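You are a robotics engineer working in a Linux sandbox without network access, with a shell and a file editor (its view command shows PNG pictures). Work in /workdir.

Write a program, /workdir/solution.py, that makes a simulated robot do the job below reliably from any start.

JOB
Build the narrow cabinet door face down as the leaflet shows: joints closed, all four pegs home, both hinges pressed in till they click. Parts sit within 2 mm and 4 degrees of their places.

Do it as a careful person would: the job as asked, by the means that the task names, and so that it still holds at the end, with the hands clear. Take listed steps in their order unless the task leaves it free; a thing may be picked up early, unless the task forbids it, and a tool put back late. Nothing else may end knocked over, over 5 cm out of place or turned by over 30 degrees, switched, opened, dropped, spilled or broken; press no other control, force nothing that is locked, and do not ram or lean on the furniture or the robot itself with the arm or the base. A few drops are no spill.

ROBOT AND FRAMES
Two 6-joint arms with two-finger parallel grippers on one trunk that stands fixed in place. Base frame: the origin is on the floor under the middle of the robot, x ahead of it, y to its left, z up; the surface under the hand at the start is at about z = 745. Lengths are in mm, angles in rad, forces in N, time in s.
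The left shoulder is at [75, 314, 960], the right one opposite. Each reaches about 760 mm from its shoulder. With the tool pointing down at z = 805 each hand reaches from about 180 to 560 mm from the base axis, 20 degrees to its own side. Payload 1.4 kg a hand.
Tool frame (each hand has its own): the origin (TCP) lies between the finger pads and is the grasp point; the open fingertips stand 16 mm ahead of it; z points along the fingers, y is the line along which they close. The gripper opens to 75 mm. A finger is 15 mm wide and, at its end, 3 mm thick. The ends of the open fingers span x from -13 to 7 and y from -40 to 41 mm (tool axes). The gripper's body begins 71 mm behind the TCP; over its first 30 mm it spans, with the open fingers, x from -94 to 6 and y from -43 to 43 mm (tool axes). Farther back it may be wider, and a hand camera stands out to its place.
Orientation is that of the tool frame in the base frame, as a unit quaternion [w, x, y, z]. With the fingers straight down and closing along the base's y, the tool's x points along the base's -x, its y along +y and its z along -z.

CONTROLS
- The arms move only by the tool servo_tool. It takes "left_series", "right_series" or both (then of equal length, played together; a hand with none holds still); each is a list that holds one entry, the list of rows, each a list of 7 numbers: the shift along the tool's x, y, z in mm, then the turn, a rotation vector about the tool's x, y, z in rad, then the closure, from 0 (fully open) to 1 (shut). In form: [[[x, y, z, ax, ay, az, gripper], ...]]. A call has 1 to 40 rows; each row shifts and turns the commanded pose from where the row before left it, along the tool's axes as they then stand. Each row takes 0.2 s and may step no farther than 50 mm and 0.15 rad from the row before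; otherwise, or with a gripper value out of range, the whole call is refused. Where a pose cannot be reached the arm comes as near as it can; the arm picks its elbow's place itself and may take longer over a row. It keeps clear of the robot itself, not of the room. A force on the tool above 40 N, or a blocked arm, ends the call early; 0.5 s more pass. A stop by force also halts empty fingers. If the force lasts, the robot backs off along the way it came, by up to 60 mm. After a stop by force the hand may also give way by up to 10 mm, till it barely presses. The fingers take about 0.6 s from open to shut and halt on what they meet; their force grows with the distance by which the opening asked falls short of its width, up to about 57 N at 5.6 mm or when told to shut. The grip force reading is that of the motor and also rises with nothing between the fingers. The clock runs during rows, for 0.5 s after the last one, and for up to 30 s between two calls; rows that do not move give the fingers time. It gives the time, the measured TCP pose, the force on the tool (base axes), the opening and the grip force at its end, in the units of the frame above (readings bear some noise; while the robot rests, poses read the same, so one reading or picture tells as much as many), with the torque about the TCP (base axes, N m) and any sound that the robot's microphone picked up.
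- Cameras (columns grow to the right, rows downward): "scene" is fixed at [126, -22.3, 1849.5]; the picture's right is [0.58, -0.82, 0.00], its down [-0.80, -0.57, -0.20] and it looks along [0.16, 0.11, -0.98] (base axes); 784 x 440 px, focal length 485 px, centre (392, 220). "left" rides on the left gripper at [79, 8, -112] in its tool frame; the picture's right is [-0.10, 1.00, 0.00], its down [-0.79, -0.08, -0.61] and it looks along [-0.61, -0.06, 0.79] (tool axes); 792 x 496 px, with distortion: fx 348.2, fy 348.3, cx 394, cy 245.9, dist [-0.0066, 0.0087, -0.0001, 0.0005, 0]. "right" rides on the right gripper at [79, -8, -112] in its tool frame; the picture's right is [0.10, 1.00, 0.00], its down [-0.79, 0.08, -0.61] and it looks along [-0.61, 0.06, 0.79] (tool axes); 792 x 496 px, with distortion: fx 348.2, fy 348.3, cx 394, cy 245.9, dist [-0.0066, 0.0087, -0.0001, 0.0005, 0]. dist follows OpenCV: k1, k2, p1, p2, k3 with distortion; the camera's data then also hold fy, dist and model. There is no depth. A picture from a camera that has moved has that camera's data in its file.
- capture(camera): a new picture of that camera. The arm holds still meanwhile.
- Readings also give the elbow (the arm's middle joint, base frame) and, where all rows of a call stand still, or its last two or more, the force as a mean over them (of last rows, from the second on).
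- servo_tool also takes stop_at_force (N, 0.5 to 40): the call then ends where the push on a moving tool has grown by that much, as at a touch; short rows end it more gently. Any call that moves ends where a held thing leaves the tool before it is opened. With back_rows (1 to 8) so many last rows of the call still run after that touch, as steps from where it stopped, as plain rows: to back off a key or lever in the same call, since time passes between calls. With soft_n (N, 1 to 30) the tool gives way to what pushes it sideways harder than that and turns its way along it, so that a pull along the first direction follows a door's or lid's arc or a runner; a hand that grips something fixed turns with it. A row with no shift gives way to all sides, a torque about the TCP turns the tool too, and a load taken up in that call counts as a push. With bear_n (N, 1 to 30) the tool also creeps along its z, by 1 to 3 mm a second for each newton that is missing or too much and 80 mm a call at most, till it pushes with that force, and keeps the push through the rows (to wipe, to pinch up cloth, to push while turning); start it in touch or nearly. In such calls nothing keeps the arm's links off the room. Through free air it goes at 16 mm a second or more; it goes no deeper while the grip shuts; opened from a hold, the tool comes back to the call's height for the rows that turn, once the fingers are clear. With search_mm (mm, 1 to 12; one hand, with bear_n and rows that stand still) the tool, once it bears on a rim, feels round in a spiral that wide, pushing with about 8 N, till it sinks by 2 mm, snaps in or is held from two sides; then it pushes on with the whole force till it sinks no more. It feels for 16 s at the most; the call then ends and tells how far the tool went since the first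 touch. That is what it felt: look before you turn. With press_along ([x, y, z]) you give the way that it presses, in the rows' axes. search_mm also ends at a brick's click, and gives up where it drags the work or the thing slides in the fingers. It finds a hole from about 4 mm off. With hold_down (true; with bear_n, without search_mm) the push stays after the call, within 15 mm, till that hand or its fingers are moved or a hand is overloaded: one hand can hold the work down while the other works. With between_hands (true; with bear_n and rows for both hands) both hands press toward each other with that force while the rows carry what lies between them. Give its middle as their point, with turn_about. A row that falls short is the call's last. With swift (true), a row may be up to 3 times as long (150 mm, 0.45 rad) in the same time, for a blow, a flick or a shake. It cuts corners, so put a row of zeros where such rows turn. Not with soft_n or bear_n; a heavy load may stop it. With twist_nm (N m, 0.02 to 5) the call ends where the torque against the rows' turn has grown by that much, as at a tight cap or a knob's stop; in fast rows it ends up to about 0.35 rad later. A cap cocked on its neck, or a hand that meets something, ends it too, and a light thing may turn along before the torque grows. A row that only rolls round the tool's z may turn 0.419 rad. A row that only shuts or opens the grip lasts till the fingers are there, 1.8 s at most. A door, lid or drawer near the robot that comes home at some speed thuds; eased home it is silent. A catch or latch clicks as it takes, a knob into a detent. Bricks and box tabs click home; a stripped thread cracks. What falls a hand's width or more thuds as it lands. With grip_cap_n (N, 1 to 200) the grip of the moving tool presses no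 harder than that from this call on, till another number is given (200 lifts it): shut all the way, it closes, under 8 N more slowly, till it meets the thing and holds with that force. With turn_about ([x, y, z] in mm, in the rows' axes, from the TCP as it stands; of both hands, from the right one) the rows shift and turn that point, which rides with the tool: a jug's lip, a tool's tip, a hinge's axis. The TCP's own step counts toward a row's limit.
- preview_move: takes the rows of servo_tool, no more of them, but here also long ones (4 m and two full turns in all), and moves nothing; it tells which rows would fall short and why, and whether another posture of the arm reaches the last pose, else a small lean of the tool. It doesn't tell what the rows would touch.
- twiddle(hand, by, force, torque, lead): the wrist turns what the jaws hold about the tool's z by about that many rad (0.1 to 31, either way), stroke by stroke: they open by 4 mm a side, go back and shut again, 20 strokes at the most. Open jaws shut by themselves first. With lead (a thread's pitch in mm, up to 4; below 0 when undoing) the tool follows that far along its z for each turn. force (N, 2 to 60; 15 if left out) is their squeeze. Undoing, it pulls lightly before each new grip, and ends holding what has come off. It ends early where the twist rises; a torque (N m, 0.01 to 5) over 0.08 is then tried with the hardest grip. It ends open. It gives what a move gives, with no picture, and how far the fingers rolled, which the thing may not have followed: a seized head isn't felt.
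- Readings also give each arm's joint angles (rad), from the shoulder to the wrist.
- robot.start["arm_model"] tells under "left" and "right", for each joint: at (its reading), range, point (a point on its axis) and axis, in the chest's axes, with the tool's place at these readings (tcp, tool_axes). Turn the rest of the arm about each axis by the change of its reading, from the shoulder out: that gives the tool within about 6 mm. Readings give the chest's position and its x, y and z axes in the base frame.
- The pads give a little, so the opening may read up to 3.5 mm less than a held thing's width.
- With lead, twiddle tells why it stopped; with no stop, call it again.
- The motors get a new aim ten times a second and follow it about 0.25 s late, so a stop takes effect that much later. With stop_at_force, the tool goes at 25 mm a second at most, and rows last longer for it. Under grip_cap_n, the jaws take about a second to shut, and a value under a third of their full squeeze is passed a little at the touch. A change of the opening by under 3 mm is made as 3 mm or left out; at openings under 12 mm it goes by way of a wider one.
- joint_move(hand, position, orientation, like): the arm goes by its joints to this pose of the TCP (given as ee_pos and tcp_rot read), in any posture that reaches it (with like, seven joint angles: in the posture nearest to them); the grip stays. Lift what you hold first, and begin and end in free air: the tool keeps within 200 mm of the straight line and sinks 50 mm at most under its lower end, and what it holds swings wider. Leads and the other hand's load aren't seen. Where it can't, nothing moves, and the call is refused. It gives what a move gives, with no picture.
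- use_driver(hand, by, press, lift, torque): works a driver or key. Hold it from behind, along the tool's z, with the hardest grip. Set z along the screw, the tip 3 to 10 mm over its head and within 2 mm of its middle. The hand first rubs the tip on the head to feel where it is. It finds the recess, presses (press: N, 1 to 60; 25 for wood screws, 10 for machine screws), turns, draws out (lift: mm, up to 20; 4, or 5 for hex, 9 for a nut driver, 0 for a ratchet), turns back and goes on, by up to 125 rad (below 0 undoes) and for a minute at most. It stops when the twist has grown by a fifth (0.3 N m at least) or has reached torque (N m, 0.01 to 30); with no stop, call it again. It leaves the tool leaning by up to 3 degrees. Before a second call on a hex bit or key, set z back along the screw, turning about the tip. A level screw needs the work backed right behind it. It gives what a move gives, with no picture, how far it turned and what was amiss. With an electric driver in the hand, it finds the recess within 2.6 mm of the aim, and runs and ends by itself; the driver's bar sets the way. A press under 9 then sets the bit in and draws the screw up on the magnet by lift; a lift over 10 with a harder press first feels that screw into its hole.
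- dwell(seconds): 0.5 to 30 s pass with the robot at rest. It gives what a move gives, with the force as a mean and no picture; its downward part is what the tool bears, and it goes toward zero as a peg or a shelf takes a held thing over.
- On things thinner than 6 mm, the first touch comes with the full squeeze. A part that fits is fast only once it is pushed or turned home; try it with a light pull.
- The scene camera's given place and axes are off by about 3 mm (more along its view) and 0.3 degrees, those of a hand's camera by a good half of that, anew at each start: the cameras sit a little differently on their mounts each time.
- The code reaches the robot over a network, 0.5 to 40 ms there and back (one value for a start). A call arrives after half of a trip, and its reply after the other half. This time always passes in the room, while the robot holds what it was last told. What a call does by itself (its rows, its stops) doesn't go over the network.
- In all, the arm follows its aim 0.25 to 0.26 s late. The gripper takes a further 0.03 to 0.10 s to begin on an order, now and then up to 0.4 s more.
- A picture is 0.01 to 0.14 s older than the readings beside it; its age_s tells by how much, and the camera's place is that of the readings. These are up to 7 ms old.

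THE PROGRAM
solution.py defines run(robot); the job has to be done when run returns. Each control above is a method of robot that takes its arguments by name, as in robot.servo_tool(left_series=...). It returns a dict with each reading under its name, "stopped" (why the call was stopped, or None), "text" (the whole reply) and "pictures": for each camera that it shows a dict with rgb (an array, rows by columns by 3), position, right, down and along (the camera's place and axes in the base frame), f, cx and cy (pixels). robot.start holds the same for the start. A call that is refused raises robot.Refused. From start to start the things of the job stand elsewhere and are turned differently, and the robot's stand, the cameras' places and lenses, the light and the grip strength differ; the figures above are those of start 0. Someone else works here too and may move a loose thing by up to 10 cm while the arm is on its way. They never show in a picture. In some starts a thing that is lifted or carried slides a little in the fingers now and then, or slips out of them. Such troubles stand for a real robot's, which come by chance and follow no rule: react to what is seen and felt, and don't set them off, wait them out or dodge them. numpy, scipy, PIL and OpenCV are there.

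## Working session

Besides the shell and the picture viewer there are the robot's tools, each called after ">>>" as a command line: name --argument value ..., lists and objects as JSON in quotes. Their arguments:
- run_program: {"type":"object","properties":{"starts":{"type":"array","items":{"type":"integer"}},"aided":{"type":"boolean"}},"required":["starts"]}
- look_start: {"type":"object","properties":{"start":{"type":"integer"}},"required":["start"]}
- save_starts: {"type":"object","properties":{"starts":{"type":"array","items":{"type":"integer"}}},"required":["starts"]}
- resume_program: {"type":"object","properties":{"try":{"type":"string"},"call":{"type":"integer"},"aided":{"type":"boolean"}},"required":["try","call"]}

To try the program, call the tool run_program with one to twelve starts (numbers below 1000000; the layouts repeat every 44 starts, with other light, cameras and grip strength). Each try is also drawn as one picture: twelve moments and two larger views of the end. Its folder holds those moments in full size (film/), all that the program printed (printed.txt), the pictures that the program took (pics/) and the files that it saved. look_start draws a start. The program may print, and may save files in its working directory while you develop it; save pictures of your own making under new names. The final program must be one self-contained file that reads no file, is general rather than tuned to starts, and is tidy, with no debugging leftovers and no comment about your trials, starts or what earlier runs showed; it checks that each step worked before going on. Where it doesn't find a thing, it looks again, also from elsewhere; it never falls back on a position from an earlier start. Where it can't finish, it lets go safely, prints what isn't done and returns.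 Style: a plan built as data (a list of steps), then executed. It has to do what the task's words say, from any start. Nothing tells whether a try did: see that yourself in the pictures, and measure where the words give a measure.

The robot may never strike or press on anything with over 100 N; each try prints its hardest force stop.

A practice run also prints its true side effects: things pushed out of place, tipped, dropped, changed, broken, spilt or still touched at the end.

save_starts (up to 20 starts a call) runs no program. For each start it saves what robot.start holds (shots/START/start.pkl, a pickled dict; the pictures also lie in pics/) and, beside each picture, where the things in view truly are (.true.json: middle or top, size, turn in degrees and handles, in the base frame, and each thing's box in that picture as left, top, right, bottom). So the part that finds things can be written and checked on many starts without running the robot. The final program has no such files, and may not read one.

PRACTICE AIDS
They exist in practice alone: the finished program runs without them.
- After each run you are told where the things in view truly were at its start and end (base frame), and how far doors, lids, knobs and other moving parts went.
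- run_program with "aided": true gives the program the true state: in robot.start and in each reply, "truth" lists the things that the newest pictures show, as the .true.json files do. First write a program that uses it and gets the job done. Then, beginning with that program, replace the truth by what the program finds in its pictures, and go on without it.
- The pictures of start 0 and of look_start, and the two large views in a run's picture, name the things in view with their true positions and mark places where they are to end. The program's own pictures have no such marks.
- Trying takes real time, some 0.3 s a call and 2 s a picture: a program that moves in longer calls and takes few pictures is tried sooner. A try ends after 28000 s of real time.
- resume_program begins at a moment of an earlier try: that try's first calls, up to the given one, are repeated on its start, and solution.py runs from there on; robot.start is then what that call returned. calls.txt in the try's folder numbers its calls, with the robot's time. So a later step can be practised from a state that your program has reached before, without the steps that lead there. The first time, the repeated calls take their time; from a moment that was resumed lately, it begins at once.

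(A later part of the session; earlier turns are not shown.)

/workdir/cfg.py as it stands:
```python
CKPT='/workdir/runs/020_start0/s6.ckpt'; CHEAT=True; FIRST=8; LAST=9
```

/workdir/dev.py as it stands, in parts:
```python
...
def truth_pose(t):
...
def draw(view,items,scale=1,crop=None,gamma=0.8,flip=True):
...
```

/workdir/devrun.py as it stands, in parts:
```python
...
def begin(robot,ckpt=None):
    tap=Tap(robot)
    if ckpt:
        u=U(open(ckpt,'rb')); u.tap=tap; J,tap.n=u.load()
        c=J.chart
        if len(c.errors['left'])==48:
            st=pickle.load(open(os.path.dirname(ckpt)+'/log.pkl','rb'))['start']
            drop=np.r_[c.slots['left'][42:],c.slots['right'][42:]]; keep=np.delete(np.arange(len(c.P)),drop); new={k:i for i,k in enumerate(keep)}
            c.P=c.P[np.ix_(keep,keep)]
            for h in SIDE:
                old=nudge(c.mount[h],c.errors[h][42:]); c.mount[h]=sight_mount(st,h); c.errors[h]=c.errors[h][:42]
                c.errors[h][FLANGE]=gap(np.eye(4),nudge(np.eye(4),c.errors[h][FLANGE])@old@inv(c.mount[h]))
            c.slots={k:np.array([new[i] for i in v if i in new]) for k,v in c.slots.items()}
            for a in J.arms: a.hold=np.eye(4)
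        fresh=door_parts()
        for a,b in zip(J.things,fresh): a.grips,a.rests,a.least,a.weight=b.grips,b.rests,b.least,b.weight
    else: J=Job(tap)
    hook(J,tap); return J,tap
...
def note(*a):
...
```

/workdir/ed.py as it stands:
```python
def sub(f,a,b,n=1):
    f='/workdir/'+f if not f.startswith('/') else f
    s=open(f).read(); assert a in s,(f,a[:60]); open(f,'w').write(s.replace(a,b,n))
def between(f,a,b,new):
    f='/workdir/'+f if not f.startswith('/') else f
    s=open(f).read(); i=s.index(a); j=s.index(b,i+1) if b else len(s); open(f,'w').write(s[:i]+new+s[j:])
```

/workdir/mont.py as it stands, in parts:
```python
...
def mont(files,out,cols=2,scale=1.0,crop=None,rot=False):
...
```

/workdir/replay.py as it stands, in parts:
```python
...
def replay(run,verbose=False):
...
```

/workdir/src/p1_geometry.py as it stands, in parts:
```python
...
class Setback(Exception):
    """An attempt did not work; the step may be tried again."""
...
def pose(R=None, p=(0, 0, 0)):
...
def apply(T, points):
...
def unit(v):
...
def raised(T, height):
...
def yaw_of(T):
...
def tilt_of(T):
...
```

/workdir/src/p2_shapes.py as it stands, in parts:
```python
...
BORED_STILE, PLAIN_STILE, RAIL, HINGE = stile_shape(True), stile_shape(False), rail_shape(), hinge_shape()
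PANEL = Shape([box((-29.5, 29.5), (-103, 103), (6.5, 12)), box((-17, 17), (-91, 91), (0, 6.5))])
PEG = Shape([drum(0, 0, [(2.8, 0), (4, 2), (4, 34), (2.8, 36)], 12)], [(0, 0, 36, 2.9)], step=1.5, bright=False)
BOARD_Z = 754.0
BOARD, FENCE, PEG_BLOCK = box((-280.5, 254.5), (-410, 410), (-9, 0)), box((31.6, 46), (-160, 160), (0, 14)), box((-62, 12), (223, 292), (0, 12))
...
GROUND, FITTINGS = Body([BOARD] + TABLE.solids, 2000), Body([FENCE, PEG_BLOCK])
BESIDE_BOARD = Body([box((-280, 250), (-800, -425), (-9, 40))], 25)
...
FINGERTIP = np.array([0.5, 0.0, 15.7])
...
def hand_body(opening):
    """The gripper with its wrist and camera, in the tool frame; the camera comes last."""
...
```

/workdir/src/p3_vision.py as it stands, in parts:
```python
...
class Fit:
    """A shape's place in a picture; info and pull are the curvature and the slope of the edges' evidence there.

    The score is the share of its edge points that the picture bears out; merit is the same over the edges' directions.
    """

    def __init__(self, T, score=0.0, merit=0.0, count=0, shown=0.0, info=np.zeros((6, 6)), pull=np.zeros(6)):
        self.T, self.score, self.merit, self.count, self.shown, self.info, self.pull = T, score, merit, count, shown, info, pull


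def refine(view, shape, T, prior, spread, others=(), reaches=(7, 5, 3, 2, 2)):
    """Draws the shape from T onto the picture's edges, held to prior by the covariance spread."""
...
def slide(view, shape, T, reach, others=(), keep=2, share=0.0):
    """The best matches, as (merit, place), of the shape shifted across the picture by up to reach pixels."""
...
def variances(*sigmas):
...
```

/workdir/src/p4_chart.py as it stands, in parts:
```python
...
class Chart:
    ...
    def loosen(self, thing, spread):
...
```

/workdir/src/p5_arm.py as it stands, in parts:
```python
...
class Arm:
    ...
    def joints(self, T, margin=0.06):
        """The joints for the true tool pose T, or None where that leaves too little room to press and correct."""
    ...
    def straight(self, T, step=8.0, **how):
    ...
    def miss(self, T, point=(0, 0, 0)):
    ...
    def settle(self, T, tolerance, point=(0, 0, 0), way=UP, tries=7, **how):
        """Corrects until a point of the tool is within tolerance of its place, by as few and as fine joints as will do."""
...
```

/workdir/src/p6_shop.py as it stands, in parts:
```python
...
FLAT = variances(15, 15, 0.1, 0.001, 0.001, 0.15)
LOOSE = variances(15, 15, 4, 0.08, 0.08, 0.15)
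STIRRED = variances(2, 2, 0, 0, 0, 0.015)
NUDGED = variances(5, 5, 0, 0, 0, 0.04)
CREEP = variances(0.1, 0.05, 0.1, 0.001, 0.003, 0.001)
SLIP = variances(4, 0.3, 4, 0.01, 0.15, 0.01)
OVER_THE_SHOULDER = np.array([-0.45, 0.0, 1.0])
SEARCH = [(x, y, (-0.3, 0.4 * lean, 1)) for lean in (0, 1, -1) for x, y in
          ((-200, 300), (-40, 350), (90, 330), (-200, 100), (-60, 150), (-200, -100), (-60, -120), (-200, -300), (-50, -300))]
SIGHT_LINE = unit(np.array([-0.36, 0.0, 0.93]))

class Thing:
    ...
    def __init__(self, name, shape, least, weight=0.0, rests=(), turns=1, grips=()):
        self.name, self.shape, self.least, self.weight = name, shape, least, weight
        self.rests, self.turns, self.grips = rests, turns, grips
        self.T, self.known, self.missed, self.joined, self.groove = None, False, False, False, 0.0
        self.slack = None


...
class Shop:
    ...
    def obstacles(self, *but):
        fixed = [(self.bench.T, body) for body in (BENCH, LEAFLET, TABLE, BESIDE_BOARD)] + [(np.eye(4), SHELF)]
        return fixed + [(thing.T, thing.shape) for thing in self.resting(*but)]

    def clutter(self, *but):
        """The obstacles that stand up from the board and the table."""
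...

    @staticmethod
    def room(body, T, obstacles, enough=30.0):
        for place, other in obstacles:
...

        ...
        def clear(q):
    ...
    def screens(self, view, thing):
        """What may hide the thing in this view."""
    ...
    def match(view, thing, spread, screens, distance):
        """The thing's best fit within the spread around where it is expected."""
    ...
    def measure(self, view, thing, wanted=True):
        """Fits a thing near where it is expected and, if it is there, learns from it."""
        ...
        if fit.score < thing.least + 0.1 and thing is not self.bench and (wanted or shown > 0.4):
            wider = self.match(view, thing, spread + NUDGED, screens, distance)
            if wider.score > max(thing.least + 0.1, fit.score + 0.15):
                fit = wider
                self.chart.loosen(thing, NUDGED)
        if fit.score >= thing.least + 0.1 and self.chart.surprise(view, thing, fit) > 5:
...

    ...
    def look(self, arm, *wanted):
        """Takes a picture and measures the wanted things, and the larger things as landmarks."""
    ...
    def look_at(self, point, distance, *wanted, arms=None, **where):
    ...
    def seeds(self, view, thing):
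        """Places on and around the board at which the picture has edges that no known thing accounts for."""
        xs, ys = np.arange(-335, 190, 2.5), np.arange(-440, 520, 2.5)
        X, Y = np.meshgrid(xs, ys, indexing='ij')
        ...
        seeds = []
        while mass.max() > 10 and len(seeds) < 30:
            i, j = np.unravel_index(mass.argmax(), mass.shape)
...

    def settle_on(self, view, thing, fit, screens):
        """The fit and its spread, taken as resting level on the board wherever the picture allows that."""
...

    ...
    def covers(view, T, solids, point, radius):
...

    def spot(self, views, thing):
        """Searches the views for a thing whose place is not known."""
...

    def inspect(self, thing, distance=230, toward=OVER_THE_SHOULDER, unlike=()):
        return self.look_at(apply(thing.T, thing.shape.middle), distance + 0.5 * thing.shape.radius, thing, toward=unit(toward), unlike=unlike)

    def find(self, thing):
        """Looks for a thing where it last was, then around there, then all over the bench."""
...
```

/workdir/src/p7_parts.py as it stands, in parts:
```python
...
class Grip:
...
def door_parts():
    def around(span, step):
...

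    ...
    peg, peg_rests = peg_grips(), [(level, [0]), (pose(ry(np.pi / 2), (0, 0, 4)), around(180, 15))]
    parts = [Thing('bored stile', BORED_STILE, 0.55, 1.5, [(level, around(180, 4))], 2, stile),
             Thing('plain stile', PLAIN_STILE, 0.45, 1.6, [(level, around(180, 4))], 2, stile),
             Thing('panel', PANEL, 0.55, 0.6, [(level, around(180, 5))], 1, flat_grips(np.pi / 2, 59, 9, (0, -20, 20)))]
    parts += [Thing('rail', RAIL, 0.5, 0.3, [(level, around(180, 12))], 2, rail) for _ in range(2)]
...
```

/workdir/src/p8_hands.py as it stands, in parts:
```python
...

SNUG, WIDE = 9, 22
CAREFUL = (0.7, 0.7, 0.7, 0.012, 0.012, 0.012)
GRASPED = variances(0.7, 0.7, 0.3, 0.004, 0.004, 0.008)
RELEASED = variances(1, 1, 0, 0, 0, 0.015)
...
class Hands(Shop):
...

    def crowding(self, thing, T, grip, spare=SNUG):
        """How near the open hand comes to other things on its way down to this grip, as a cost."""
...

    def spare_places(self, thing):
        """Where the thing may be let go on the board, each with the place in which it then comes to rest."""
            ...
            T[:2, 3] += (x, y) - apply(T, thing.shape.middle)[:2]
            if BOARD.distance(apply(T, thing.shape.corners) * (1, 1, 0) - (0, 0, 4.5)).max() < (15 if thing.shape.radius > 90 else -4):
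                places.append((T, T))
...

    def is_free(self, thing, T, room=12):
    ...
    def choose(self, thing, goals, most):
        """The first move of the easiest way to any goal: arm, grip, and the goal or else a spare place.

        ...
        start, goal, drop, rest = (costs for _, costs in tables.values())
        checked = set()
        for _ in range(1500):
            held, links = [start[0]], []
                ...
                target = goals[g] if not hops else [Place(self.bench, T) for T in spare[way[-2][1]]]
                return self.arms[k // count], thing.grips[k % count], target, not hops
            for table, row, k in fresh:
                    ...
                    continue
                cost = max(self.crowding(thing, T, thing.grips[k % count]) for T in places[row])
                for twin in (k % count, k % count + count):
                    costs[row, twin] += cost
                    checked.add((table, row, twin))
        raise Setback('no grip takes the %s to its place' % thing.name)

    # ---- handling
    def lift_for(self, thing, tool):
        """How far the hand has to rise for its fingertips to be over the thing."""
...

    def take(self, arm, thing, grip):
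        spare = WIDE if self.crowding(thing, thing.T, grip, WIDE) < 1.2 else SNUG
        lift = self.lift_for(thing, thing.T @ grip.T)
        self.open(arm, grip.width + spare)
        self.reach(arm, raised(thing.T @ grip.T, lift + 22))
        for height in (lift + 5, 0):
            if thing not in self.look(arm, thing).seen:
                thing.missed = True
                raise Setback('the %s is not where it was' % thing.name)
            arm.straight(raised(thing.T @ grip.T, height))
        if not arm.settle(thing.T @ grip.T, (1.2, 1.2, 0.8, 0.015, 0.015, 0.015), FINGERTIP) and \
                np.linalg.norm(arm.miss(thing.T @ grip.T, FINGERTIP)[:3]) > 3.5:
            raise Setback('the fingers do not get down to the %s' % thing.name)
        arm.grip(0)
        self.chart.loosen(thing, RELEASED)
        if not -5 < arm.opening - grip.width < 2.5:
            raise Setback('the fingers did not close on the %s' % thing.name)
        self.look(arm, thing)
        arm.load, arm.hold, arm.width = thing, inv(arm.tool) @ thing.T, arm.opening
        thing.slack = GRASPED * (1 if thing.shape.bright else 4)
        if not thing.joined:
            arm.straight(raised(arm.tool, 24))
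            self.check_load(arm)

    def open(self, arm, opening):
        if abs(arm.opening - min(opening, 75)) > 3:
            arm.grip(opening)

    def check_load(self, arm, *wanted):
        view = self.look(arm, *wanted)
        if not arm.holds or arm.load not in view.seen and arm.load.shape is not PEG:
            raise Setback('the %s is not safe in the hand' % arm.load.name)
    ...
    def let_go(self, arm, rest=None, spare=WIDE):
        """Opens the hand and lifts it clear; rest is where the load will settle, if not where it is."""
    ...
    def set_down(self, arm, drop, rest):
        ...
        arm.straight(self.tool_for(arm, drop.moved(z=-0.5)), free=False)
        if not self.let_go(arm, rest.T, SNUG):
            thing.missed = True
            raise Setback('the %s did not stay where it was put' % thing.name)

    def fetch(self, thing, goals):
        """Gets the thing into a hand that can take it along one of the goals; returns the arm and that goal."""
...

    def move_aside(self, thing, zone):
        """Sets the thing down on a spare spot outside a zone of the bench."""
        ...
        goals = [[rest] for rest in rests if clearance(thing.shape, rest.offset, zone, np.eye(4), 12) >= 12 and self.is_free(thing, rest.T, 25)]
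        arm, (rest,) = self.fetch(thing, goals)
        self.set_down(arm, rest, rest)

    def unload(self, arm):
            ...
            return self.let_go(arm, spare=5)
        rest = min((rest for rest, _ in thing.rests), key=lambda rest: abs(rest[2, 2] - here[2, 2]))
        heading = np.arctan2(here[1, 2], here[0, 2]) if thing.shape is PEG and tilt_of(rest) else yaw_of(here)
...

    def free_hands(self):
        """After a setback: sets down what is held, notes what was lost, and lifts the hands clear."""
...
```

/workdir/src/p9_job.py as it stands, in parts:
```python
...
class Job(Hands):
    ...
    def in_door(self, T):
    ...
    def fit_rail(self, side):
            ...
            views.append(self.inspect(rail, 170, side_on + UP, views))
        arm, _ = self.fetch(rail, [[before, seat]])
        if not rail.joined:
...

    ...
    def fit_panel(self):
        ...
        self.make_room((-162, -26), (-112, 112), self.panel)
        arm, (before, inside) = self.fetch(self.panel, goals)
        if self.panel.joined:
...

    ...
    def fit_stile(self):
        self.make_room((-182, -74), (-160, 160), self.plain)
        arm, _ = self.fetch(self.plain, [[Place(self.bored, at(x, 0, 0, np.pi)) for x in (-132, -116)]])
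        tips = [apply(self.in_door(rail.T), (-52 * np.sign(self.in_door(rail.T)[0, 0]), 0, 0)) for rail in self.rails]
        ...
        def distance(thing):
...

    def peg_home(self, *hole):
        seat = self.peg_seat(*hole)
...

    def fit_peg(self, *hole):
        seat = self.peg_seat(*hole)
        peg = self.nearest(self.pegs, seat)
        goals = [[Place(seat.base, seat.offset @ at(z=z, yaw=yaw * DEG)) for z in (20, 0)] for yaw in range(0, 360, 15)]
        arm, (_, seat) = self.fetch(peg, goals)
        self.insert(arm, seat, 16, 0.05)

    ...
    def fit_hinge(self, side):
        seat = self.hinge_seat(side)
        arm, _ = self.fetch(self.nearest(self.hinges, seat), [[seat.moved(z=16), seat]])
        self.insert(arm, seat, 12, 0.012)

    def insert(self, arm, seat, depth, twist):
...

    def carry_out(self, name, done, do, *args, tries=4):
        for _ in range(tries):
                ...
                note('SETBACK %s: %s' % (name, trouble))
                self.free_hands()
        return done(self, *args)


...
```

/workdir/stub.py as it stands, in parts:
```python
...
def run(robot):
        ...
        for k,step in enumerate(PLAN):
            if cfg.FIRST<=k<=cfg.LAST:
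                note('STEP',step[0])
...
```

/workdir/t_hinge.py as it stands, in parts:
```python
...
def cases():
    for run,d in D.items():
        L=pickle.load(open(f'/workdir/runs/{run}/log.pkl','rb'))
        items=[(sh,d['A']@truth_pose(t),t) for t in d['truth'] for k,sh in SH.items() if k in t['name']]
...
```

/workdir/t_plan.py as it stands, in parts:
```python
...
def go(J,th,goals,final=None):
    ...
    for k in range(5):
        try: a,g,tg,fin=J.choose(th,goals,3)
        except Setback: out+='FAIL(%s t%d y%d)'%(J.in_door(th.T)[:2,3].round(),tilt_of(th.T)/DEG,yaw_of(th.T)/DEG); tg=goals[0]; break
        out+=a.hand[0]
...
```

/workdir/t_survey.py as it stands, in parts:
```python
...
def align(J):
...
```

```bash
cat /tmp/a.txt /tmp/b.txt; ls /tmp/bash_jobs.1000/745f3c070e1e; cat /tmp/bash_jobs.1000/745f3c070e1e/stderr; ps aux --sort=-%cpu | head -5; nproc
```

```text
0 pla 0.77(0.89 0.8)|0.53(0.66 0.7 d311) pan 0.97(0.97 0.8)|0.66(0.77 0.9 d27) rai 0.81(0.82 1.0)|0.48(0.52 1.0 d80) rai 0.79(0.76 1.0)|0.65(0.56 0.6 d219) hin 0.49(0.52 1.0)|0.50(0.57 0.5 d352) hin 0.56(0.54 0.8)|0.50(0.57 0.5 d412)
12 pla 0.88(0.93 1.0)|0.68(0.85 1.0 d304) pan 0.84(0.76 1.0)|0.52(0.32 0.6 d206) rai 0.93(0.95 0.6)|0.52(0.58 0.8 d80) rai 0.77(0.82 0.8)|0.53(0.58 0.8 d80) hin 0.53(0.58 1.0)|0.44(0.46 0.6 d212) hin 0.53(0.58 0.9)|0.44(0.46 0.7 d212)
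13 pla 0.34(0.28 0.9)|0.46(0.56 0.5 d904) pan 0.92(0.96 0.6)|0.55(0.32 0.6 d361) rai 0.88(0.88 1.0)|0.37(0.41 1.0 d78) rai 0.71(0.66 1.0)|0.50(0.50 0.9 d149) hin 0.62(0.60 1.0)|0.51(0.43 0.9 d97) hin 0.60(0.60 1.0)|0.56(0.57 0.6 d193)
20 pla 0.94(0.98 0.8)|0.72(0.87 0.7 d308) pan 0.88(0.84 1.0)|0.64(0.48 0.6 d397) rai 0.77(0.82 0.7)|0.63(0.66 0.8 d78) rai 0.68(0.71 1.0)|0.41(0.44 0.7 d602) hin 0.70(0.71 0.6)|0.40(0.37 0.8 d20) hin 0.70(0.69 1.0)|0.36(0.26 0.5 d286)
25 pla 0.90(0.94 1.0)|0.68(0.84 1.0 d305) pan 0.91(0.89 1.0)|0.55(0.39 0.6 d383) rai 0.80(0.81 1.0)|0.53(0.60 0.7 d496) rai 0.79(0.80 1.0)|0.53(0.60 0.7 d649) hin 0.64(0.64 1.0)|0.46(0.47 0.5 d108) hin 0.63(0.62 1.0)|0.45(0.46 0.5 d113)
3 pla 0.91(0.94 1.0)|0.66(0.82 1.0 d304) pan 0.90(0.86 1.0)|0.57(0.37 0.9 d200) rai 0.79(0.84 0.9)|0.56(0.60 0.8 d78) rai 0.74(0.74 1.0)|0.47(0.55 0.8 d79) hin 0.77(0.74 0.7)|0.39(0.30 0.6 d484) hin 0.58(0.61 0.8)|0.39(0.29 0.6 d528)
30 pla 0.84(0.92 0.6)|0.68(0.86 0.6 d307) pan 0.87(0.84 0.7)|0.67(0.63 0.7 d56) rai 0.90(0.89 0.5)|0.55(0.56 1.0 d79) rai 0.74(0.79 1.0)|0.55(0.56 1.0 d79) hin 0.54(0.53 1.0)|0.35(0.27 0.6 d400) hin 0.50(0.53 1.0)|0.36(0.38 0.6 d287)
36 pla 0.94(0.97 0.7)|0.70(0.77 0.8 d306) pan 0.96(0.95 0.8)|0.53(0.74 0.7 d59) rai 0.80(0.82 1.0)|0.55(0.57 1.0 d80) rai 0.80(0.84 1.0)|0.53(0.59 1.0 d79) hin 0.74(0.76 0.9)|0.41(0.35 0.5 d387) hin 0.53(0.56 1.0)|0.42(0.36 0.5 d429)
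40 pla 0.00(0.00 0.0)|0.53(0.49 0.5 d893) pan 0.95(0.94 0.8)|0.65(0.75 0.8 d831) rai 0.82(0.77 1.0)|0.62(0.69 0.9 d543) rai 0.79(0.80 1.0)|0.61(0.69 0.9 d738) hin 0.76(0.74 0.8)|0.53(0.59 0.5 d263) hin 0.63(0.61 0.9)|0.64(0.63 0.5 d195)
43 pla 0.53(0.65 0.5)|0.50(0.60 0.5 d882) pan 0.93(0.96 0.6)|0.60(0.43 0.6 d370) rai 0.84(0.85 1.0)|0.51(0.71 0.5 d517) rai 0.74(0.74 1.0)|0.51(0.72 0.5 d692) hin 0.54(0.60 1.0)|0.38(0.37 0.8 d99) hin 0.48(0.55 0.8)|0.38(0.37 0.8 d99)
9 pla 0.80(0.83 0.7)|0.70(0.77 0.7 d308) pan 0.88(0.91 0.6)|0.75(0.66 0.6 d665) rai 0.78(0.75 1.0)|0.56(0.59 1.0 d80) rai 0.77(0.76 0.8)|0.57(0.59 1.0 d80) hin 0.66(0.63 0.6)|0.58(0.50 0.5 d317) hin 0.58(0.56 1.0)|0.58(0.49 0.5 d317)
pid
rc
stderr
stdout
waiter

real	11m11.161s
user	19m53.779s
sys	0m3.230s
USER       PID %CPU %MEM    VSZ   RSS TTY      STAT START   TIME COMMAND
root         1  0.2  0.3  65296 13304 ?        S<Ll 00:43   0:38 /process_api --firecracker-init --addr 0.0.0.0:2024 --max-ws-buffer-size 32768 --block-local-connections --log-vsock-port 5002 --control-vsock-port 5001 --listen-vsock-port 2024 --tcp-readiness-only --auth-required
root        43  0.0  0.0      0     0 ?        SN   00:43   0:02 [khugepaged]
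2
```

```bash
cd /workdir; cat > /tmp/t6.py <<'EOF'
import sys; sys.path.insert(0,'/workdir')
from t_survey import *
ims=[]
for run in ('012_start13','012_start40','012_start43'):
    J=replay(run); A=align(J); th=J.plain
    t=[t for t in J.truth.values() if 'plain' in t['name']][0]; print(run,t)
    for v in J.views[3:]:
        J.chart.aim(v); scr=J.screens(v,th)
        fs=[refine(v,th.shape,T,T,LOOSE,scr,(9,6,4,3,2,2)) for a in (-1,1) for T in [A@truth_pose(t)@pose(ry(a*t['tilt']*DEG))]]
        f=max(fs,key=lambda f:f.merit); print('  ',round(f.merit,2),round(f.score,2),round(f.shown,2),f.T[:3,3],J.room(th.shape,f.T,[(T,b) for T,b in J.obstacles(th) if b is not BESIDE_BOARD],1),len(J.seeds(v,th)))
        ims.append(draw(v,[(th.shape,f.T,(0,255,0))],0.66))
mont(ims,'v/a.png',3)
EOF
rm -f v/a.png; python3 /tmp/t6.py
```

```text
012_start13 {'name': 'plain stile', 'centre': [383.0, 412.0, 762.0], 'size': [300.0, 52.0, 19.0], 'yaw': 5.0, 'tilt': 12, 'foot_top_z': [745.0, 780.0]}
   0.85 0.92 0.84 [372.97 412.42 754.7 ] 0.9274552456523679 30
   0.67 0.67 0.94 [374.19 413.77 755.7 ] 1 27
   0.74 0.73 0.46 [372.83 412.54 753.93] -0.8011500106229335 18
012_start40 {'name': 'plain stile', 'centre': [422.0, 406.0, 763.0], 'size': [300.0, 52.0, 19.0], 'yaw': -172.0, 'tilt': 0, 'foot_top_z': [754.0, 773.0]}
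   0.65 0.83 0.54 [419.22 400.32 754.33] -0.6759364289044631 30
   0.68 0.78 0.93 [419.19 401.27 755.14] -1.4426219701728993 29
   0.79 0.9 0.85 [419.3  400.95 756.18] -0.09807547735625333 30
012_start43 {'name': 'plain stile', 'centre': [387.0, 517.0, 761.0], 'size': [300.0, 52.0, 19.0], 'yaw': -1.0, 'tilt': 14, 'foot_top_z': [745.0, 777.0]}
   0.36 0.43 0.86 [382.47 516.2  752.83] -3.357216045865659 25
   0.64 0.69 0.97 [383.14 515.54 753.24] 0.10149138809109104 30
   0.67 0.6 0.55 [382.5  515.1  752.79] -0.347845045801364 17
```

View /workdir/v/a.png

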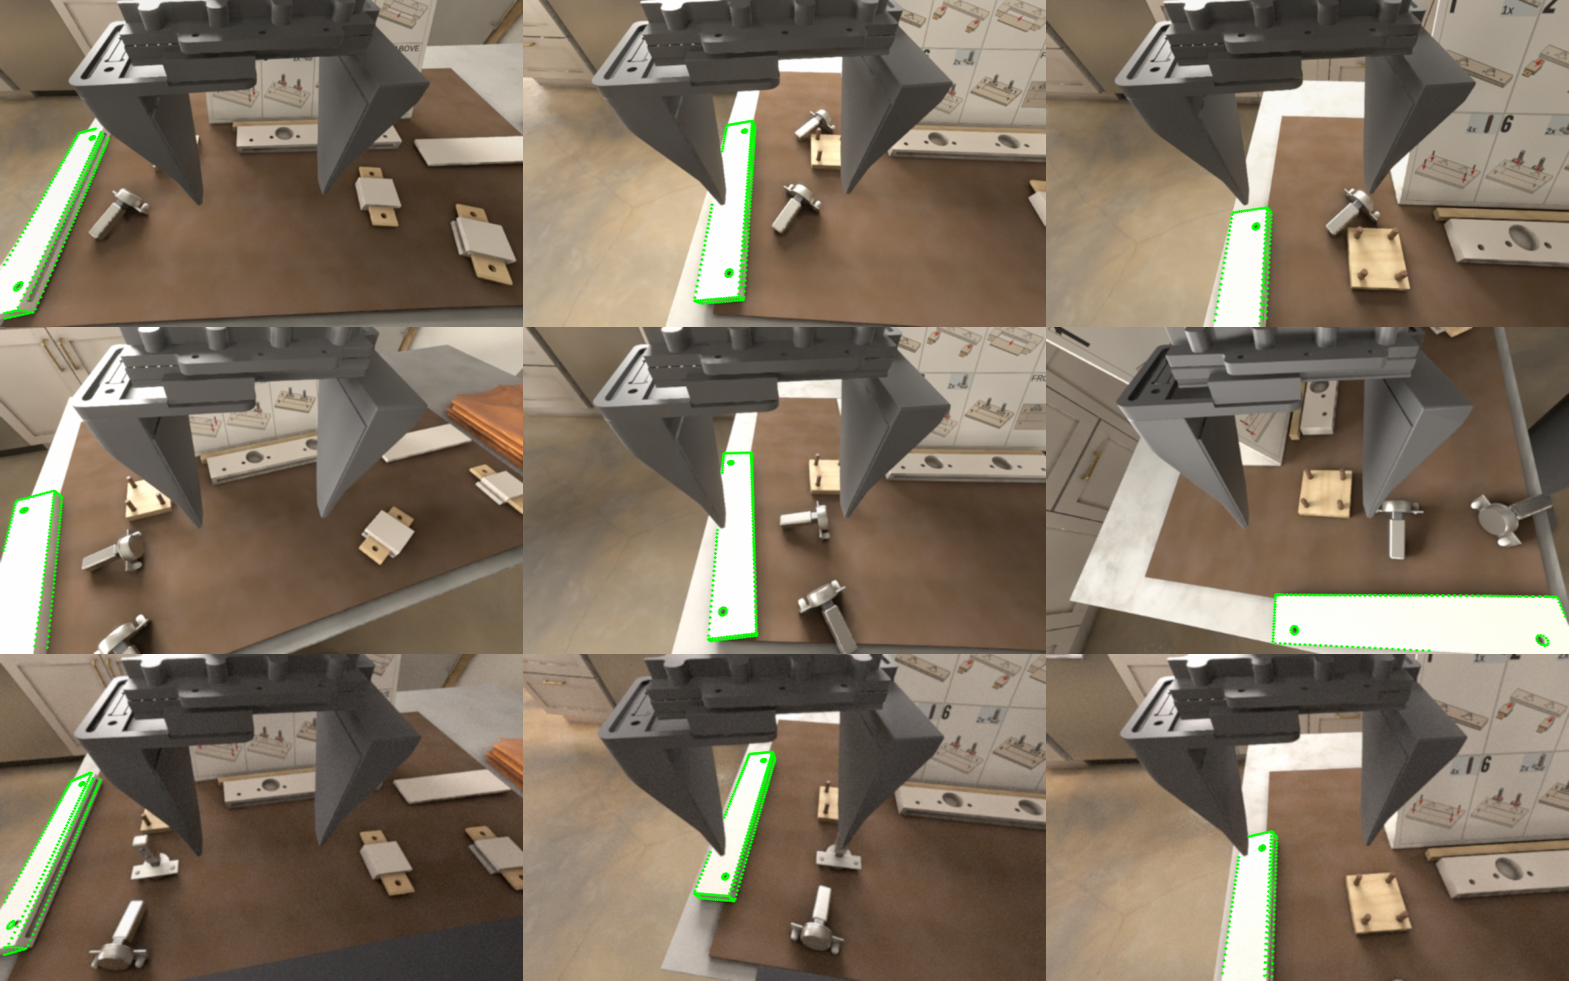

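```bash
cd /workdir; python3 - <<'EOF'
from ed import sub,between
sub('src/p3_vision.py','''        self.T, self.score, self.merit, self.count, self.shown, self.info, self.pull = T, score, merit, count, shown, info, pull
''','''        self.T, self.score, self.count, self.shown, self.info, self.pull = T, score, count, shown, info, pull
        self.trust = merit * (0.4 + 0.6 * shown)
''')
sub('src/p3_vision.py',"merit is the same over the edges' directions.","trust also asks for edges of all\n    directions and for most of the shape to be in view.")
f='src/p6_shop.py'
sub(f,"NUDGED = variances(5, 5, 0, 0, 0, 0.04)\n","NUDGED = variances(5, 5, 0, 0, 0, 0.04)\nROCKED = variances(0, 0, 0.7, 0.015, 0.015, 0.02)\n")
sub(f,"        self.slack = None\n","""        self.slack, self.snags = None, []

    def apart(self, A, B):
        \"\"\"The farthest that a corner moves from the place A to the place B, unless the thing looks the same after it.\"\"\"
        corners = self.shape.corners * ((0, 0, 1) if self.shape is PEG else 1)
        twins = [B, B @ at(yaw=np.pi)] if self.shape in (RAIL, PANEL) else [B]
        return min(np.linalg.norm(apply(A, corners) - apply(T, corners), axis=1).max() for T in twins)
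""")
sub(f,"""            wider = self.match(view, thing, spread + NUDGED, screens, distance)
""","""            moved = NUDGED + 6 * ROCKED * (thing.shape is HINGE)
            wider = self.match(view, thing, spread + moved, screens, distance)
""")
sub(f,"self.chart.loosen(thing, NUDGED)","self.chart.loosen(thing, moved)")
sub(f,"np.arange(-440, 520, 2.5)","np.arange(-440, 490, 2.5)")
sub(f,"len(seeds) < 30","len(seeds) < 40")
between(f,"    def settle_on(","    @staticmethod\n    def covers",'''    def on_board(self, thing, T, margin):
        """Whether the thing, or the middle part of a long one, is over the board."""
        corners = thing.shape.middle + (thing.shape.corners - thing.shape.middle) * (0.6 if thing.shape.radius > 90 else 1)
        return BOARD.distance(apply(inv(self.bench.T) @ T, corners) * (1, 1, 0) - (0, 0, 4.5)).max() < -margin

    def settle_on(self, view, thing, fit, screens):
        """The fit and its spread, taken as resting on the board wherever the picture allows that."""
        rest = thing.rest_like(fit.T)
        level = at(*fit.T[:2, 3], BOARD_Z, yaw_of(fit.T)) @ rest
        spread = FLAT + ROCKED * (tilt_of(rest) > 0)
        if self.on_board(thing, level, 0) and np.linalg.norm(gap(level, fit.T)[3:]) < 0.12:
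            flat = refine(view, thing.shape, level, level, spread + variances(0, 0, 0.6, 0.004, 0.004, 0), screens, (5, 3, 2))
            if flat.score > fit.score - 0.06:
                return at(*flat.T[:2, 3], BOARD_Z, yaw_of(flat.T)) @ rest, spread
        return fit.T, LOOSE

    def candidates(self, view, thing, seeds):
        """Fits of the thing in this view, turned every way around each seed; a long thing has one end at the seed."""
        screens, shape, matches = self.screens(view, thing), thing.shape, []
        anchor = shape.middle + (0, (shape.high[1] - 12) * (shape.radius > 90), 0)
        for seed in seeds:
            reach = int(30 * 350 / np.linalg.norm(seed - view.eye))
            near = [(T, solids) for T, solids in screens if self.covers(view, T, solids, seed, shape.radius + anchor[1] + 40)]
            found = []
            for rest, yaws in thing.rests:
                for yaw in yaws:
                    T = at(yaw=yaw) @ rest
                    T[:2, 3] += seed[:2] - apply(T, anchor)[:2]
                    found += slide(view, shape, raised(T, BOARD_Z), reach, near, 1, 0.5)
            matches += sorted(found, key=lambda match: -match[0])[:3]
        fits, solid = [], [(T, body) for T, body in self.obstacles(thing) if body is not BESIDE_BOARD]
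        for _, T in sorted(matches, key=lambda match: -match[0])[:14]:
            for turn in np.arange(thing.turns) * np.pi:
                guess = T @ at(yaw=turn)
                prior = raised(guess, thing.rest_like(T)[2, 3] + BOARD_Z - guess[2, 3])
                fit = refine(view, shape, guess, prior, LOOSE, screens, (9, 6, 4, 3, 2, 2))
                if fit.shown > 0.5 and self.room(shape, fit.T, solid, 1) > -5:
                    fits.append(fit)
        return sorted(fits, key=lambda fit: -fit.trust)

''')
sub(f,"    def apart(self","""    def rest_like(self, T):
        return min((rest for rest, _ in self.rests), key=lambda rest: abs(rest[2, 2] - T[2, 2]))

    def apart(self""")
between(f,"    def spot(","    def inspect(",'''    def spot(self, views, thing, near=None):
        """Searches the views for a thing whose place is not known, everywhere or only near a point."""
        found, searches = [], []
        thing.known = thing.joined = False
        for view in views:
            self.chart.aim(view)
            seeds = self.seeds(view, thing)
            searches.append(([s for s in seeds if near is None or np.linalg.norm(s - near) < thing.shape.radius + 130], view))
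        for seeds, view in sorted(searches, key=lambda search: -len(search[0])):
            found += [(fit.trust, view, fit) for fit in self.candidates(view, thing, seeds)[:1]]
            if found and found[-1][0] > thing.least + 0.2:
                break
        trust, view, fit = max(found, key=lambda f: f[0], default=(0, None, None))
        if trust >= thing.least:
            self.chart.put(thing, *self.settle_on(view, thing, fit, self.screens(view, thing)))
            thing.known, thing.groove = True, 0.0
            thing.known = self.measure(view, thing)
        thing.missed = True
        return thing.known

''')
between(f,"    def find(",None,'''    def confirm(self, thing):
        """Looks closely where the thing is thought to be, until two views agree on its place there or nearby."""
        views, doubts = [], 0
        for toward in AROUND:
            expected, thing.known = thing.T, True
            self.chart.loosen(thing, NUDGED)
            views.append(self.inspect(thing, 250, np.array(toward), views))
            if thing.joined and thing in views[-1].seen:
                return True
            tracked, groove = (thing.T, views[-1].seen.get(thing)), thing.groove
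            if self.spot(views[-1:], thing, apply(expected, thing.shape.middle)) and thing.apart(expected, thing.T) < 20:
                thing.missed = False
                return True
            doubts += not thing.known
            note('unconfirmed', thing.name, thing.known, thing.apart(expected, thing.T), tracked[1] and tracked[1].trust)
            if doubts > 2:
                break
        thing.known = False
        return False

    def find(self, thing):
        """Looks for a thing where it last was, then all over the bench."""
        if thing.known and self.confirm(thing):
            return
        for x, y, toward in SEARCH:
            view = self.look_at(apply(self.bench.T, (x, y, 10)), 290, toward=unit(np.array(toward)))
            if self.spot([view], thing) and self.confirm(thing):
                return
        raise Setback('the %s is not to be found' % thing.name)
''')
sub(f,"            tracked, groove = (thing.T, views[-1].seen.get(thing)), thing.groove\n","            tracked = (thing.T, views[-1].seen.get(thing))\n")
sub(f,"SIGHT_LINE =","AROUND = [OVER_THE_SHOULDER, (-0.3, 0.5, 1), (-0.3, -0.5, 1), (0.1, 0, 1), (-0.8, 0, 1)]\nSIGHT_LINE =")
f='src/p7_parts.py'
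sub(f,"0.55, 1.5, [(level, around(180, 4))]","0.55, 1.5, [(level, around(360, 4))]")
sub(f,"0.45, 1.6, [(level, around(180, 4))]","0.45, 1.6, [(level, around(360, 4))]")
sub(f,"[(level, around(180, 5))]","[(level, around(360, 5))]")
f='src/p8_hands.py'
sub(f,"SNUG, WIDE = 9, 22","SNUG, ROOMY, WIDE = 9, 15, 22")
between(f,"    def crowding(","    def spare_places",'''    def leeway(self, thing, T, grip, spare=SNUG):
        """How near the open hand comes to other things on its way down to this grip."""
        body, tool = hand_body(min(75, grip.width + spare)), T @ grip.T
        if self.room(body, tool, [(self.bench.T, GROUND)], 2) < 0.5:
            return 0.0
        others = self.clutter(thing)
        return min(self.room(body, raised(tool, z), others, 12) for z in (0, 15, 35))

''')
sub(f,"if BOARD.distance(apply(T, thing.shape.corners) * (1, 1, 0) - (0, 0, 4.5)).max() < (15 if thing.shape.radius > 90 else -4):","if self.on_board(thing, self.bench.T @ T, 4):")
sub(f,"""                cost = max(self.crowding(thing, T, thing.grips[k % count]) for T in places[row])
""","""                room = min(self.leeway(thing, T, thing.grips[k % count]) for T in places[row])
                cost = 8 * np.exp((1 - room) / 2.5) if room >= 1 else np.inf
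""")
sub(f,'''"""The first move of the easiest way to any goal: arm, grip, and the goal or else a spare place.''','''"""The cost and the first move of the easiest way to any goal: arm, grip, and the goal or else a spare place.''')
sub(f,"""        checked = set()
""","""        for grip in thing.snags:
            start += np.tile([4 * np.exp(-np.linalg.norm(gap(grip.T, other.T) * (1, 1, 1, 30, 30, 30)) / 8) for other in thing.grips], 2)
        checked = set()
""")
sub(f,"return self.arms[k // count], thing.grips[k % count], target, not hops","return totals.min(), self.arms[k // count], thing.grips[k % count], target, not hops")
sub(f,"        raise Setback('no grip takes the %s to its place' % thing.name)\n","        return np.inf, None, None, None, False\n")
between(f,"    def take(","    def open(",'''    def take(self, arm, thing, grip):
        spare = max((WIDE, ROOMY, SNUG), key=lambda spare: min(spare / 2, self.leeway(thing, thing.T, grip, spare)))
        lift = self.lift_for(thing, thing.T @ grip.T)
        thing.snags.append(grip)
        self.open(arm, grip.width + spare)
        self.reach(arm, raised(thing.T @ grip.T, lift + 22))
        for height in (lift + 5, 0):
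            self.make_sure(thing, thing in self.look(arm, thing).seen, 'is not where it was')
            arm.straight(raised(thing.T @ grip.T, height))
        arm.settle(thing.T @ grip.T, (1.2, 1.2, 0.8, 0.015, 0.015, 0.015), FINGERTIP, tries=5)
        self.make_sure(thing, np.linalg.norm(arm.miss(thing.T @ grip.T, FINGERTIP)[:3]) < 3.5, 'is not reached by the fingers')
        arm.grip(0)
        self.chart.loosen(thing, RELEASED)
        self.make_sure(thing, -5 < arm.opening - grip.width < 2.5, 'is not between the fingers')
        seen = thing in self.look(arm, thing).seen or thing.shape is PEG
        note('took', thing.name, arm.hand, seen, arm.opening, arm.miss(thing.T @ grip.T, FINGERTIP) * (1, 1, 1, 57, 57, 57))
        self.make_sure(thing, seen and np.linalg.norm(arm.miss(thing.T @ grip.T, FINGERTIP)[:3]) < 5, 'has dodged the fingers')
        arm.load, arm.hold, arm.width = thing, inv(arm.tool) @ thing.T, arm.opening
        thing.slack = GRASPED * (1 if thing.shape.bright else 4)
        if not thing.joined:
            arm.straight(raised(arm.tool, 24))
            self.check_load(arm)
        thing.snags.clear()

    @staticmethod
    def make_sure(thing, holds, trouble):
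        if not holds:
            thing.missed = True
            raise Setback('the %s %s' % (thing.name, trouble))

''')
sub(f,"""        if not self.let_go(arm, rest.T, SNUG):
            thing.missed = True
            raise Setback('the %s did not stay where it was put' % thing.name)
""","""        self.make_sure(thing, self.let_go(arm, rest.T, SNUG), 'did not stay where it was put')
""")
between(f,"    def fetch(","    def move_aside",'''    def fetch(self, things, goals):
        """Gets the handiest of some things into a hand that can take it along a goal; returns the arm and that goal."""
        for _ in range(6):
            ways = [(*self.choose(thing, goals, 0 if thing.joined else 3), thing) for thing in things]
            cost, arm, grip, target, final, thing = min(ways, key=lambda way: way[0])
            if np.isinf(cost):
                raise Setback('no grip takes the %s to its place' % thing.name)
            note('fetch', thing.name, arm.hand, cost, final, self.in_door(thing.T)[:3, 3], tilt_of(thing.T) / DEG, 'grip', grip.T[:3, 3], grip.T[:3, 2])
            self.take(arm, thing, grip)
            if final:
                return arm, target
            self.set_down(arm, *target)
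            things = [thing]
        raise Setback('the %s keeps coming to lie wrong' % thing.name)

''')
sub(f,"self.fetch(thing, goals)\n        self.set_down","self.fetch([thing], goals)\n        self.set_down")
sub(f,"rest = min((rest for rest, _ in thing.rests), key=lambda rest: abs(rest[2, 2] - here[2, 2]))","rest = thing.rest_like(here)")
sub(f,"if self.is_free(thing, place.T, 8) and arm.joints(tool) is not None and \\","if self.on_board(thing, place.T, 4) and self.is_free(thing, place.T, 8) and arm.joints(tool) is not None and \\")
f='src/p9_job.py'
sub(f,"self.fetch(rail, ","self.fetch([rail], ")
sub(f,"self.fetch(self.panel, ","self.fetch([self.panel], ")
sub(f,"self.fetch(self.plain, ","self.fetch([self.plain], ")
sub(f,"        peg = self.nearest(self.pegs, seat)\n","")
sub(f,"self.fetch(peg, goals)","self.fetch(self.choice(self.pegs, seat), goals)")
sub(f,"self.fetch(self.nearest(self.hinges, seat), ","self.fetch(self.choice(self.hinges, seat), ")
sub(f,"    def peg_home(",'''    def choice(self, things, seat):
        """The one of several like things that is in the seat, or else all loose ones."""
        nearest = self.nearest(things, seat)
        return [nearest] if nearest.joined else [thing for thing in things if not thing.joined]

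    def peg_home(''')
sub(f,"""                self.free_hands()
""","""                self.recover()
""")
sub(f,"    def carry_out(",'''    def recover(self):
        for _ in range(3):
            try:
                return self.free_hands()
            except Setback as trouble:
                note('SETBACK in recovery: %s' % trouble)

    def carry_out(''')
sub('t_plan.py',"""        try: a,g,tg,fin=J.choose(th,goals,3)
        except Setback: out+=""","""        c,a,g,tg,fin=J.choose(th,goals,3)
        if a is None: out+=""")
sub('devrun.py',"        fresh=door_parts()\n","        fresh=door_parts()\n        for a in J.things: a.snags=getattr(a,'snags',[])\n")
sub('stub.py',"if cfg.FIRST<=k<=cfg.LAST:","if k in cfg.STEPS:")
EOF
cp stub.py solution.py; echo "CKPT=None; CHEAT=False; STEPS=[8,9]" > cfg.py
R=(012_start13 012_start40 012_start43 012_start30 012_start3 012_start9); (timeout 500 python3 t_survey.py ${R[@]:0:3} > /tmp/a.txt & timeout 500 python3 t_survey.py ${R[@]:3} > /tmp/b.txt; wait); cat /tmp/a.txt /tmp/b.txt | cut -c1-110
```

```text
012_start13
  plain stile  True [0.92] [ -2.3   -2.54   0.8  -11.45  -0.19   0.41] 29.1s
  panel        True [0.84] [ 1.44  0.14  0.02 -0.   -0.01  0.08] 16.7s
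  rail         True [0.76] [-1.35 -0.16  0.02 -0.01 -0.01  0.17] 4.4s
  rail         True [0.7] [-0.61  0.08  0.   -0.01 -0.01 -0.05] 9.7s
  hinge        True [0.58] [-1.17 -0.3  -0.68 -0.14 -0.15 -2.55] 15.4s
  hinge        True [0.58] [-0.86  1.61 -0.65  0.12  0.04 -1.88] 17.5s
012_start40
  plain stile  True [0.9] [-0.91  0.89  2.45  2.79 -0.27 -0.53] 18.4s
  panel        True [0.94] [-0.88  0.63  0.04 -0.01 -0.01 -0.2 ] 8.1s
  rail         True [0.78] [-0.94  0.47  0.   -0.01 -0.    0.15] 3.6s
  rail         True [0.78] [-0.35  0.14  0.09 -0.02 -0.   -0.1 ] 12.8s
  hinge        True [0.67] [-0.64  1.03 -0.69 -0.1  -0.08  0.26] 9.3s
  hinge        True [0.66] [-0.49  0.24  2.74  1.89 -1.26  0.95] 13.0s
012_start43
  plain stile  False []  44.6s
  panel        True [0.7] [ 0.89 -0.92  0.01 -0.   -0.01 -0.11] 8.2s
  rail         True [0.85] [ 0.25  0.56  0.   -0.   -0.    0.26] 11.3s
  rail         True [0.7] [ 0.34  0.88  0.03 -0.   -0.    0.  ] 14.3s
  hinge        True [0.6] [ 1.52  0.26 -0.52  0.12 -0.12  0.44] 16.9s
  hinge        True [0.48] [-2.62 -1.82  2.26  0.27  3.27  0.05] 17.2s
012_start30
  plain stile  True [0.92] [-1.01  0.07  0.09  0.01 -0.01  0.07] 9.4s
  panel        True [0.76] [ 1.23  0.17 -0.07  0.01 -0.   -0.03] 18.5s
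  rail         True [0.72] [ 0.44 -0.08 -0.07  0.01 -0.01  0.48] 3.0s
  rail         True [0.77] [ 0.23  0.13 -0.02  0.01 -0.01 -0.14] 4.9s
  hinge        True [0.51] [-0.26  1.64  0.06 -0.94 -0.14 -2.29] 12.8s
  hinge        True [0.48] [-0.61  0.73  0.04  0.01 -0.01  0.03] 13.1s
012_start3
  plain stile  True [0.94] [-0.55  0.14  0.15  0.02 -0.    0.01] 40.6s
  panel        True [0.81] [ 2.47  0.84 -0.08  0.02 -0.   -0.  ] 9.3s
  rail         True [0.73] [ 1.52  0.06 -0.04  0.01  0.    0.01] 4.5s
  rail         True [0.72] [-0.3   0.35  0.03  0.    0.01  0.02] 14.9s
  hinge        True [0.73] [ 2.03  0.91  1.86  0.44 12.   -0.01] 11.3s
  hinge        True [0.6] [ 1.73  0.94 -0.47 -0.13 -0.24  0.3 ] 18.1s
012_start9
  plain stile  True [0.82] [-3.92 -1.09  6.16  1.53  0.36 -0.03] 9.9s
  panel        True [0.75] [ 1.93 -1.11  0.04 -0.01 -0.01 -0.07] 26.5s
  rail         True [0.68] [-0.71 -1.19  0.02 -0.02 -0.01  1.08] 3.1s
  rail         True [0.71] [ 1.99 -2.54  0.09 -0.02 -0.    0.61] 9.0s
  hinge        True [0.54] [-2.3  -1.44 -0.67 -0.07  0.07  3.91] 13.3s
  hinge        True [0.64] [-3.09 -3.2   0.19  2.54  3.31  0.19] 12.2s
```

```bash
cd /workdir; python3 - <<'EOF'
from ed import sub,between
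f='src/p6_shop.py'
sub(f,"""            for turn in np.arange(thing.turns) * np.pi:
                guess = T @ at(yaw=turn)
""","""            leans = (0, 0.22, -0.22) if shape is PLAIN_STILE and not self.on_board(thing, T, 5) else (0,)
            for turn, lean in itertools.product(np.arange(thing.turns) * np.pi, leans):
                guess = T @ pose(rz(turn) @ ry(lean))
""")
EOF
cat > /tmp/t7.py <<'EOF'
import sys; sys.path.insert(0,'/workdir')
from t_survey import *
J=replay('012_start43'); th=J.plain
for v in J.views[3:]:
    J.chart.aim(v); S=J.seeds(v,th); print([J.in_door(at(*s))[:2,3].round().tolist() for s in S if J.in_door(at(*s))[1,3]>380])
    print([(round(f.trust,2),f.T[:3,3].round(),round(tilt_of(f.T)/DEG),round(yaw_of(f.T)/DEG)) for f in J.candidates(v,th,S)[:4]])
EOF
python3 /tmp/t7.py
```

```text
[[-202.0, 403.0], [-147.0, 397.0], [-110.0, 397.0], [-172.0, 425.0], [-72.0, 397.0], [-147.0, 452.0]]
[(np.float64(0.74), array([383., 514., 753.]), 13, 90), (np.float64(0.6), array([383., 514., 753.]), 13, -90), (np.float64(0.57), array([378., 512., 754.]), 14, 89), (np.float64(0.49), array([378., 512., 754.]), 14, -91)]
[[-222.0, 443.0], [-12.0, 445.0], [20.0, 462.0], [-192.0, 463.0], [-202.0, 408.0], [-45.0, 462.0], [-27.0, 382.0], [43.0, 405.0], [-115.0, 382.0], [-57.0, 402.0], [-162.0, 443.0], [-302.0, 390.0], [-285.0, 440.0], [-177.0, 380.0], [-247.0, 470.0], [-142.0, 407.0], [-252.0, 423.0], [50.0, 442.0]]
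[(np.float64(0.62), array([383., 516., 753.]), 13, 90), (np.float64(0.55), array([383., 515., 754.]), 13, -90), (np.float64(0.43), array([384., 518., 756.]), 15, 90), (np.float64(0.41), array([384., 518., 756.]), 15, -90)]
[[53.0, 402.0], [-15.0, 385.0], [15.0, 405.0], [15.0, 445.0], [-27.0, 445.0], [-45.0, 405.0], [-77.0, 387.0], [85.0, 385.0], [-70.0, 445.0], [40.0, 472.0], [80.0, 427.0], [-7.0, 475.0], [-102.0, 462.0], [-107.0, 407.0]]
[(np.float64(0.54), array([382., 515., 754.]), 13, -90), (np.float64(0.52), array([382., 515., 754.]), 13, 90), (np.float64(0.31), array([381., 523., 754.]), 7, 90), (np.float64(0.29), array([382., 515., 754.]), 1, 92)]
```

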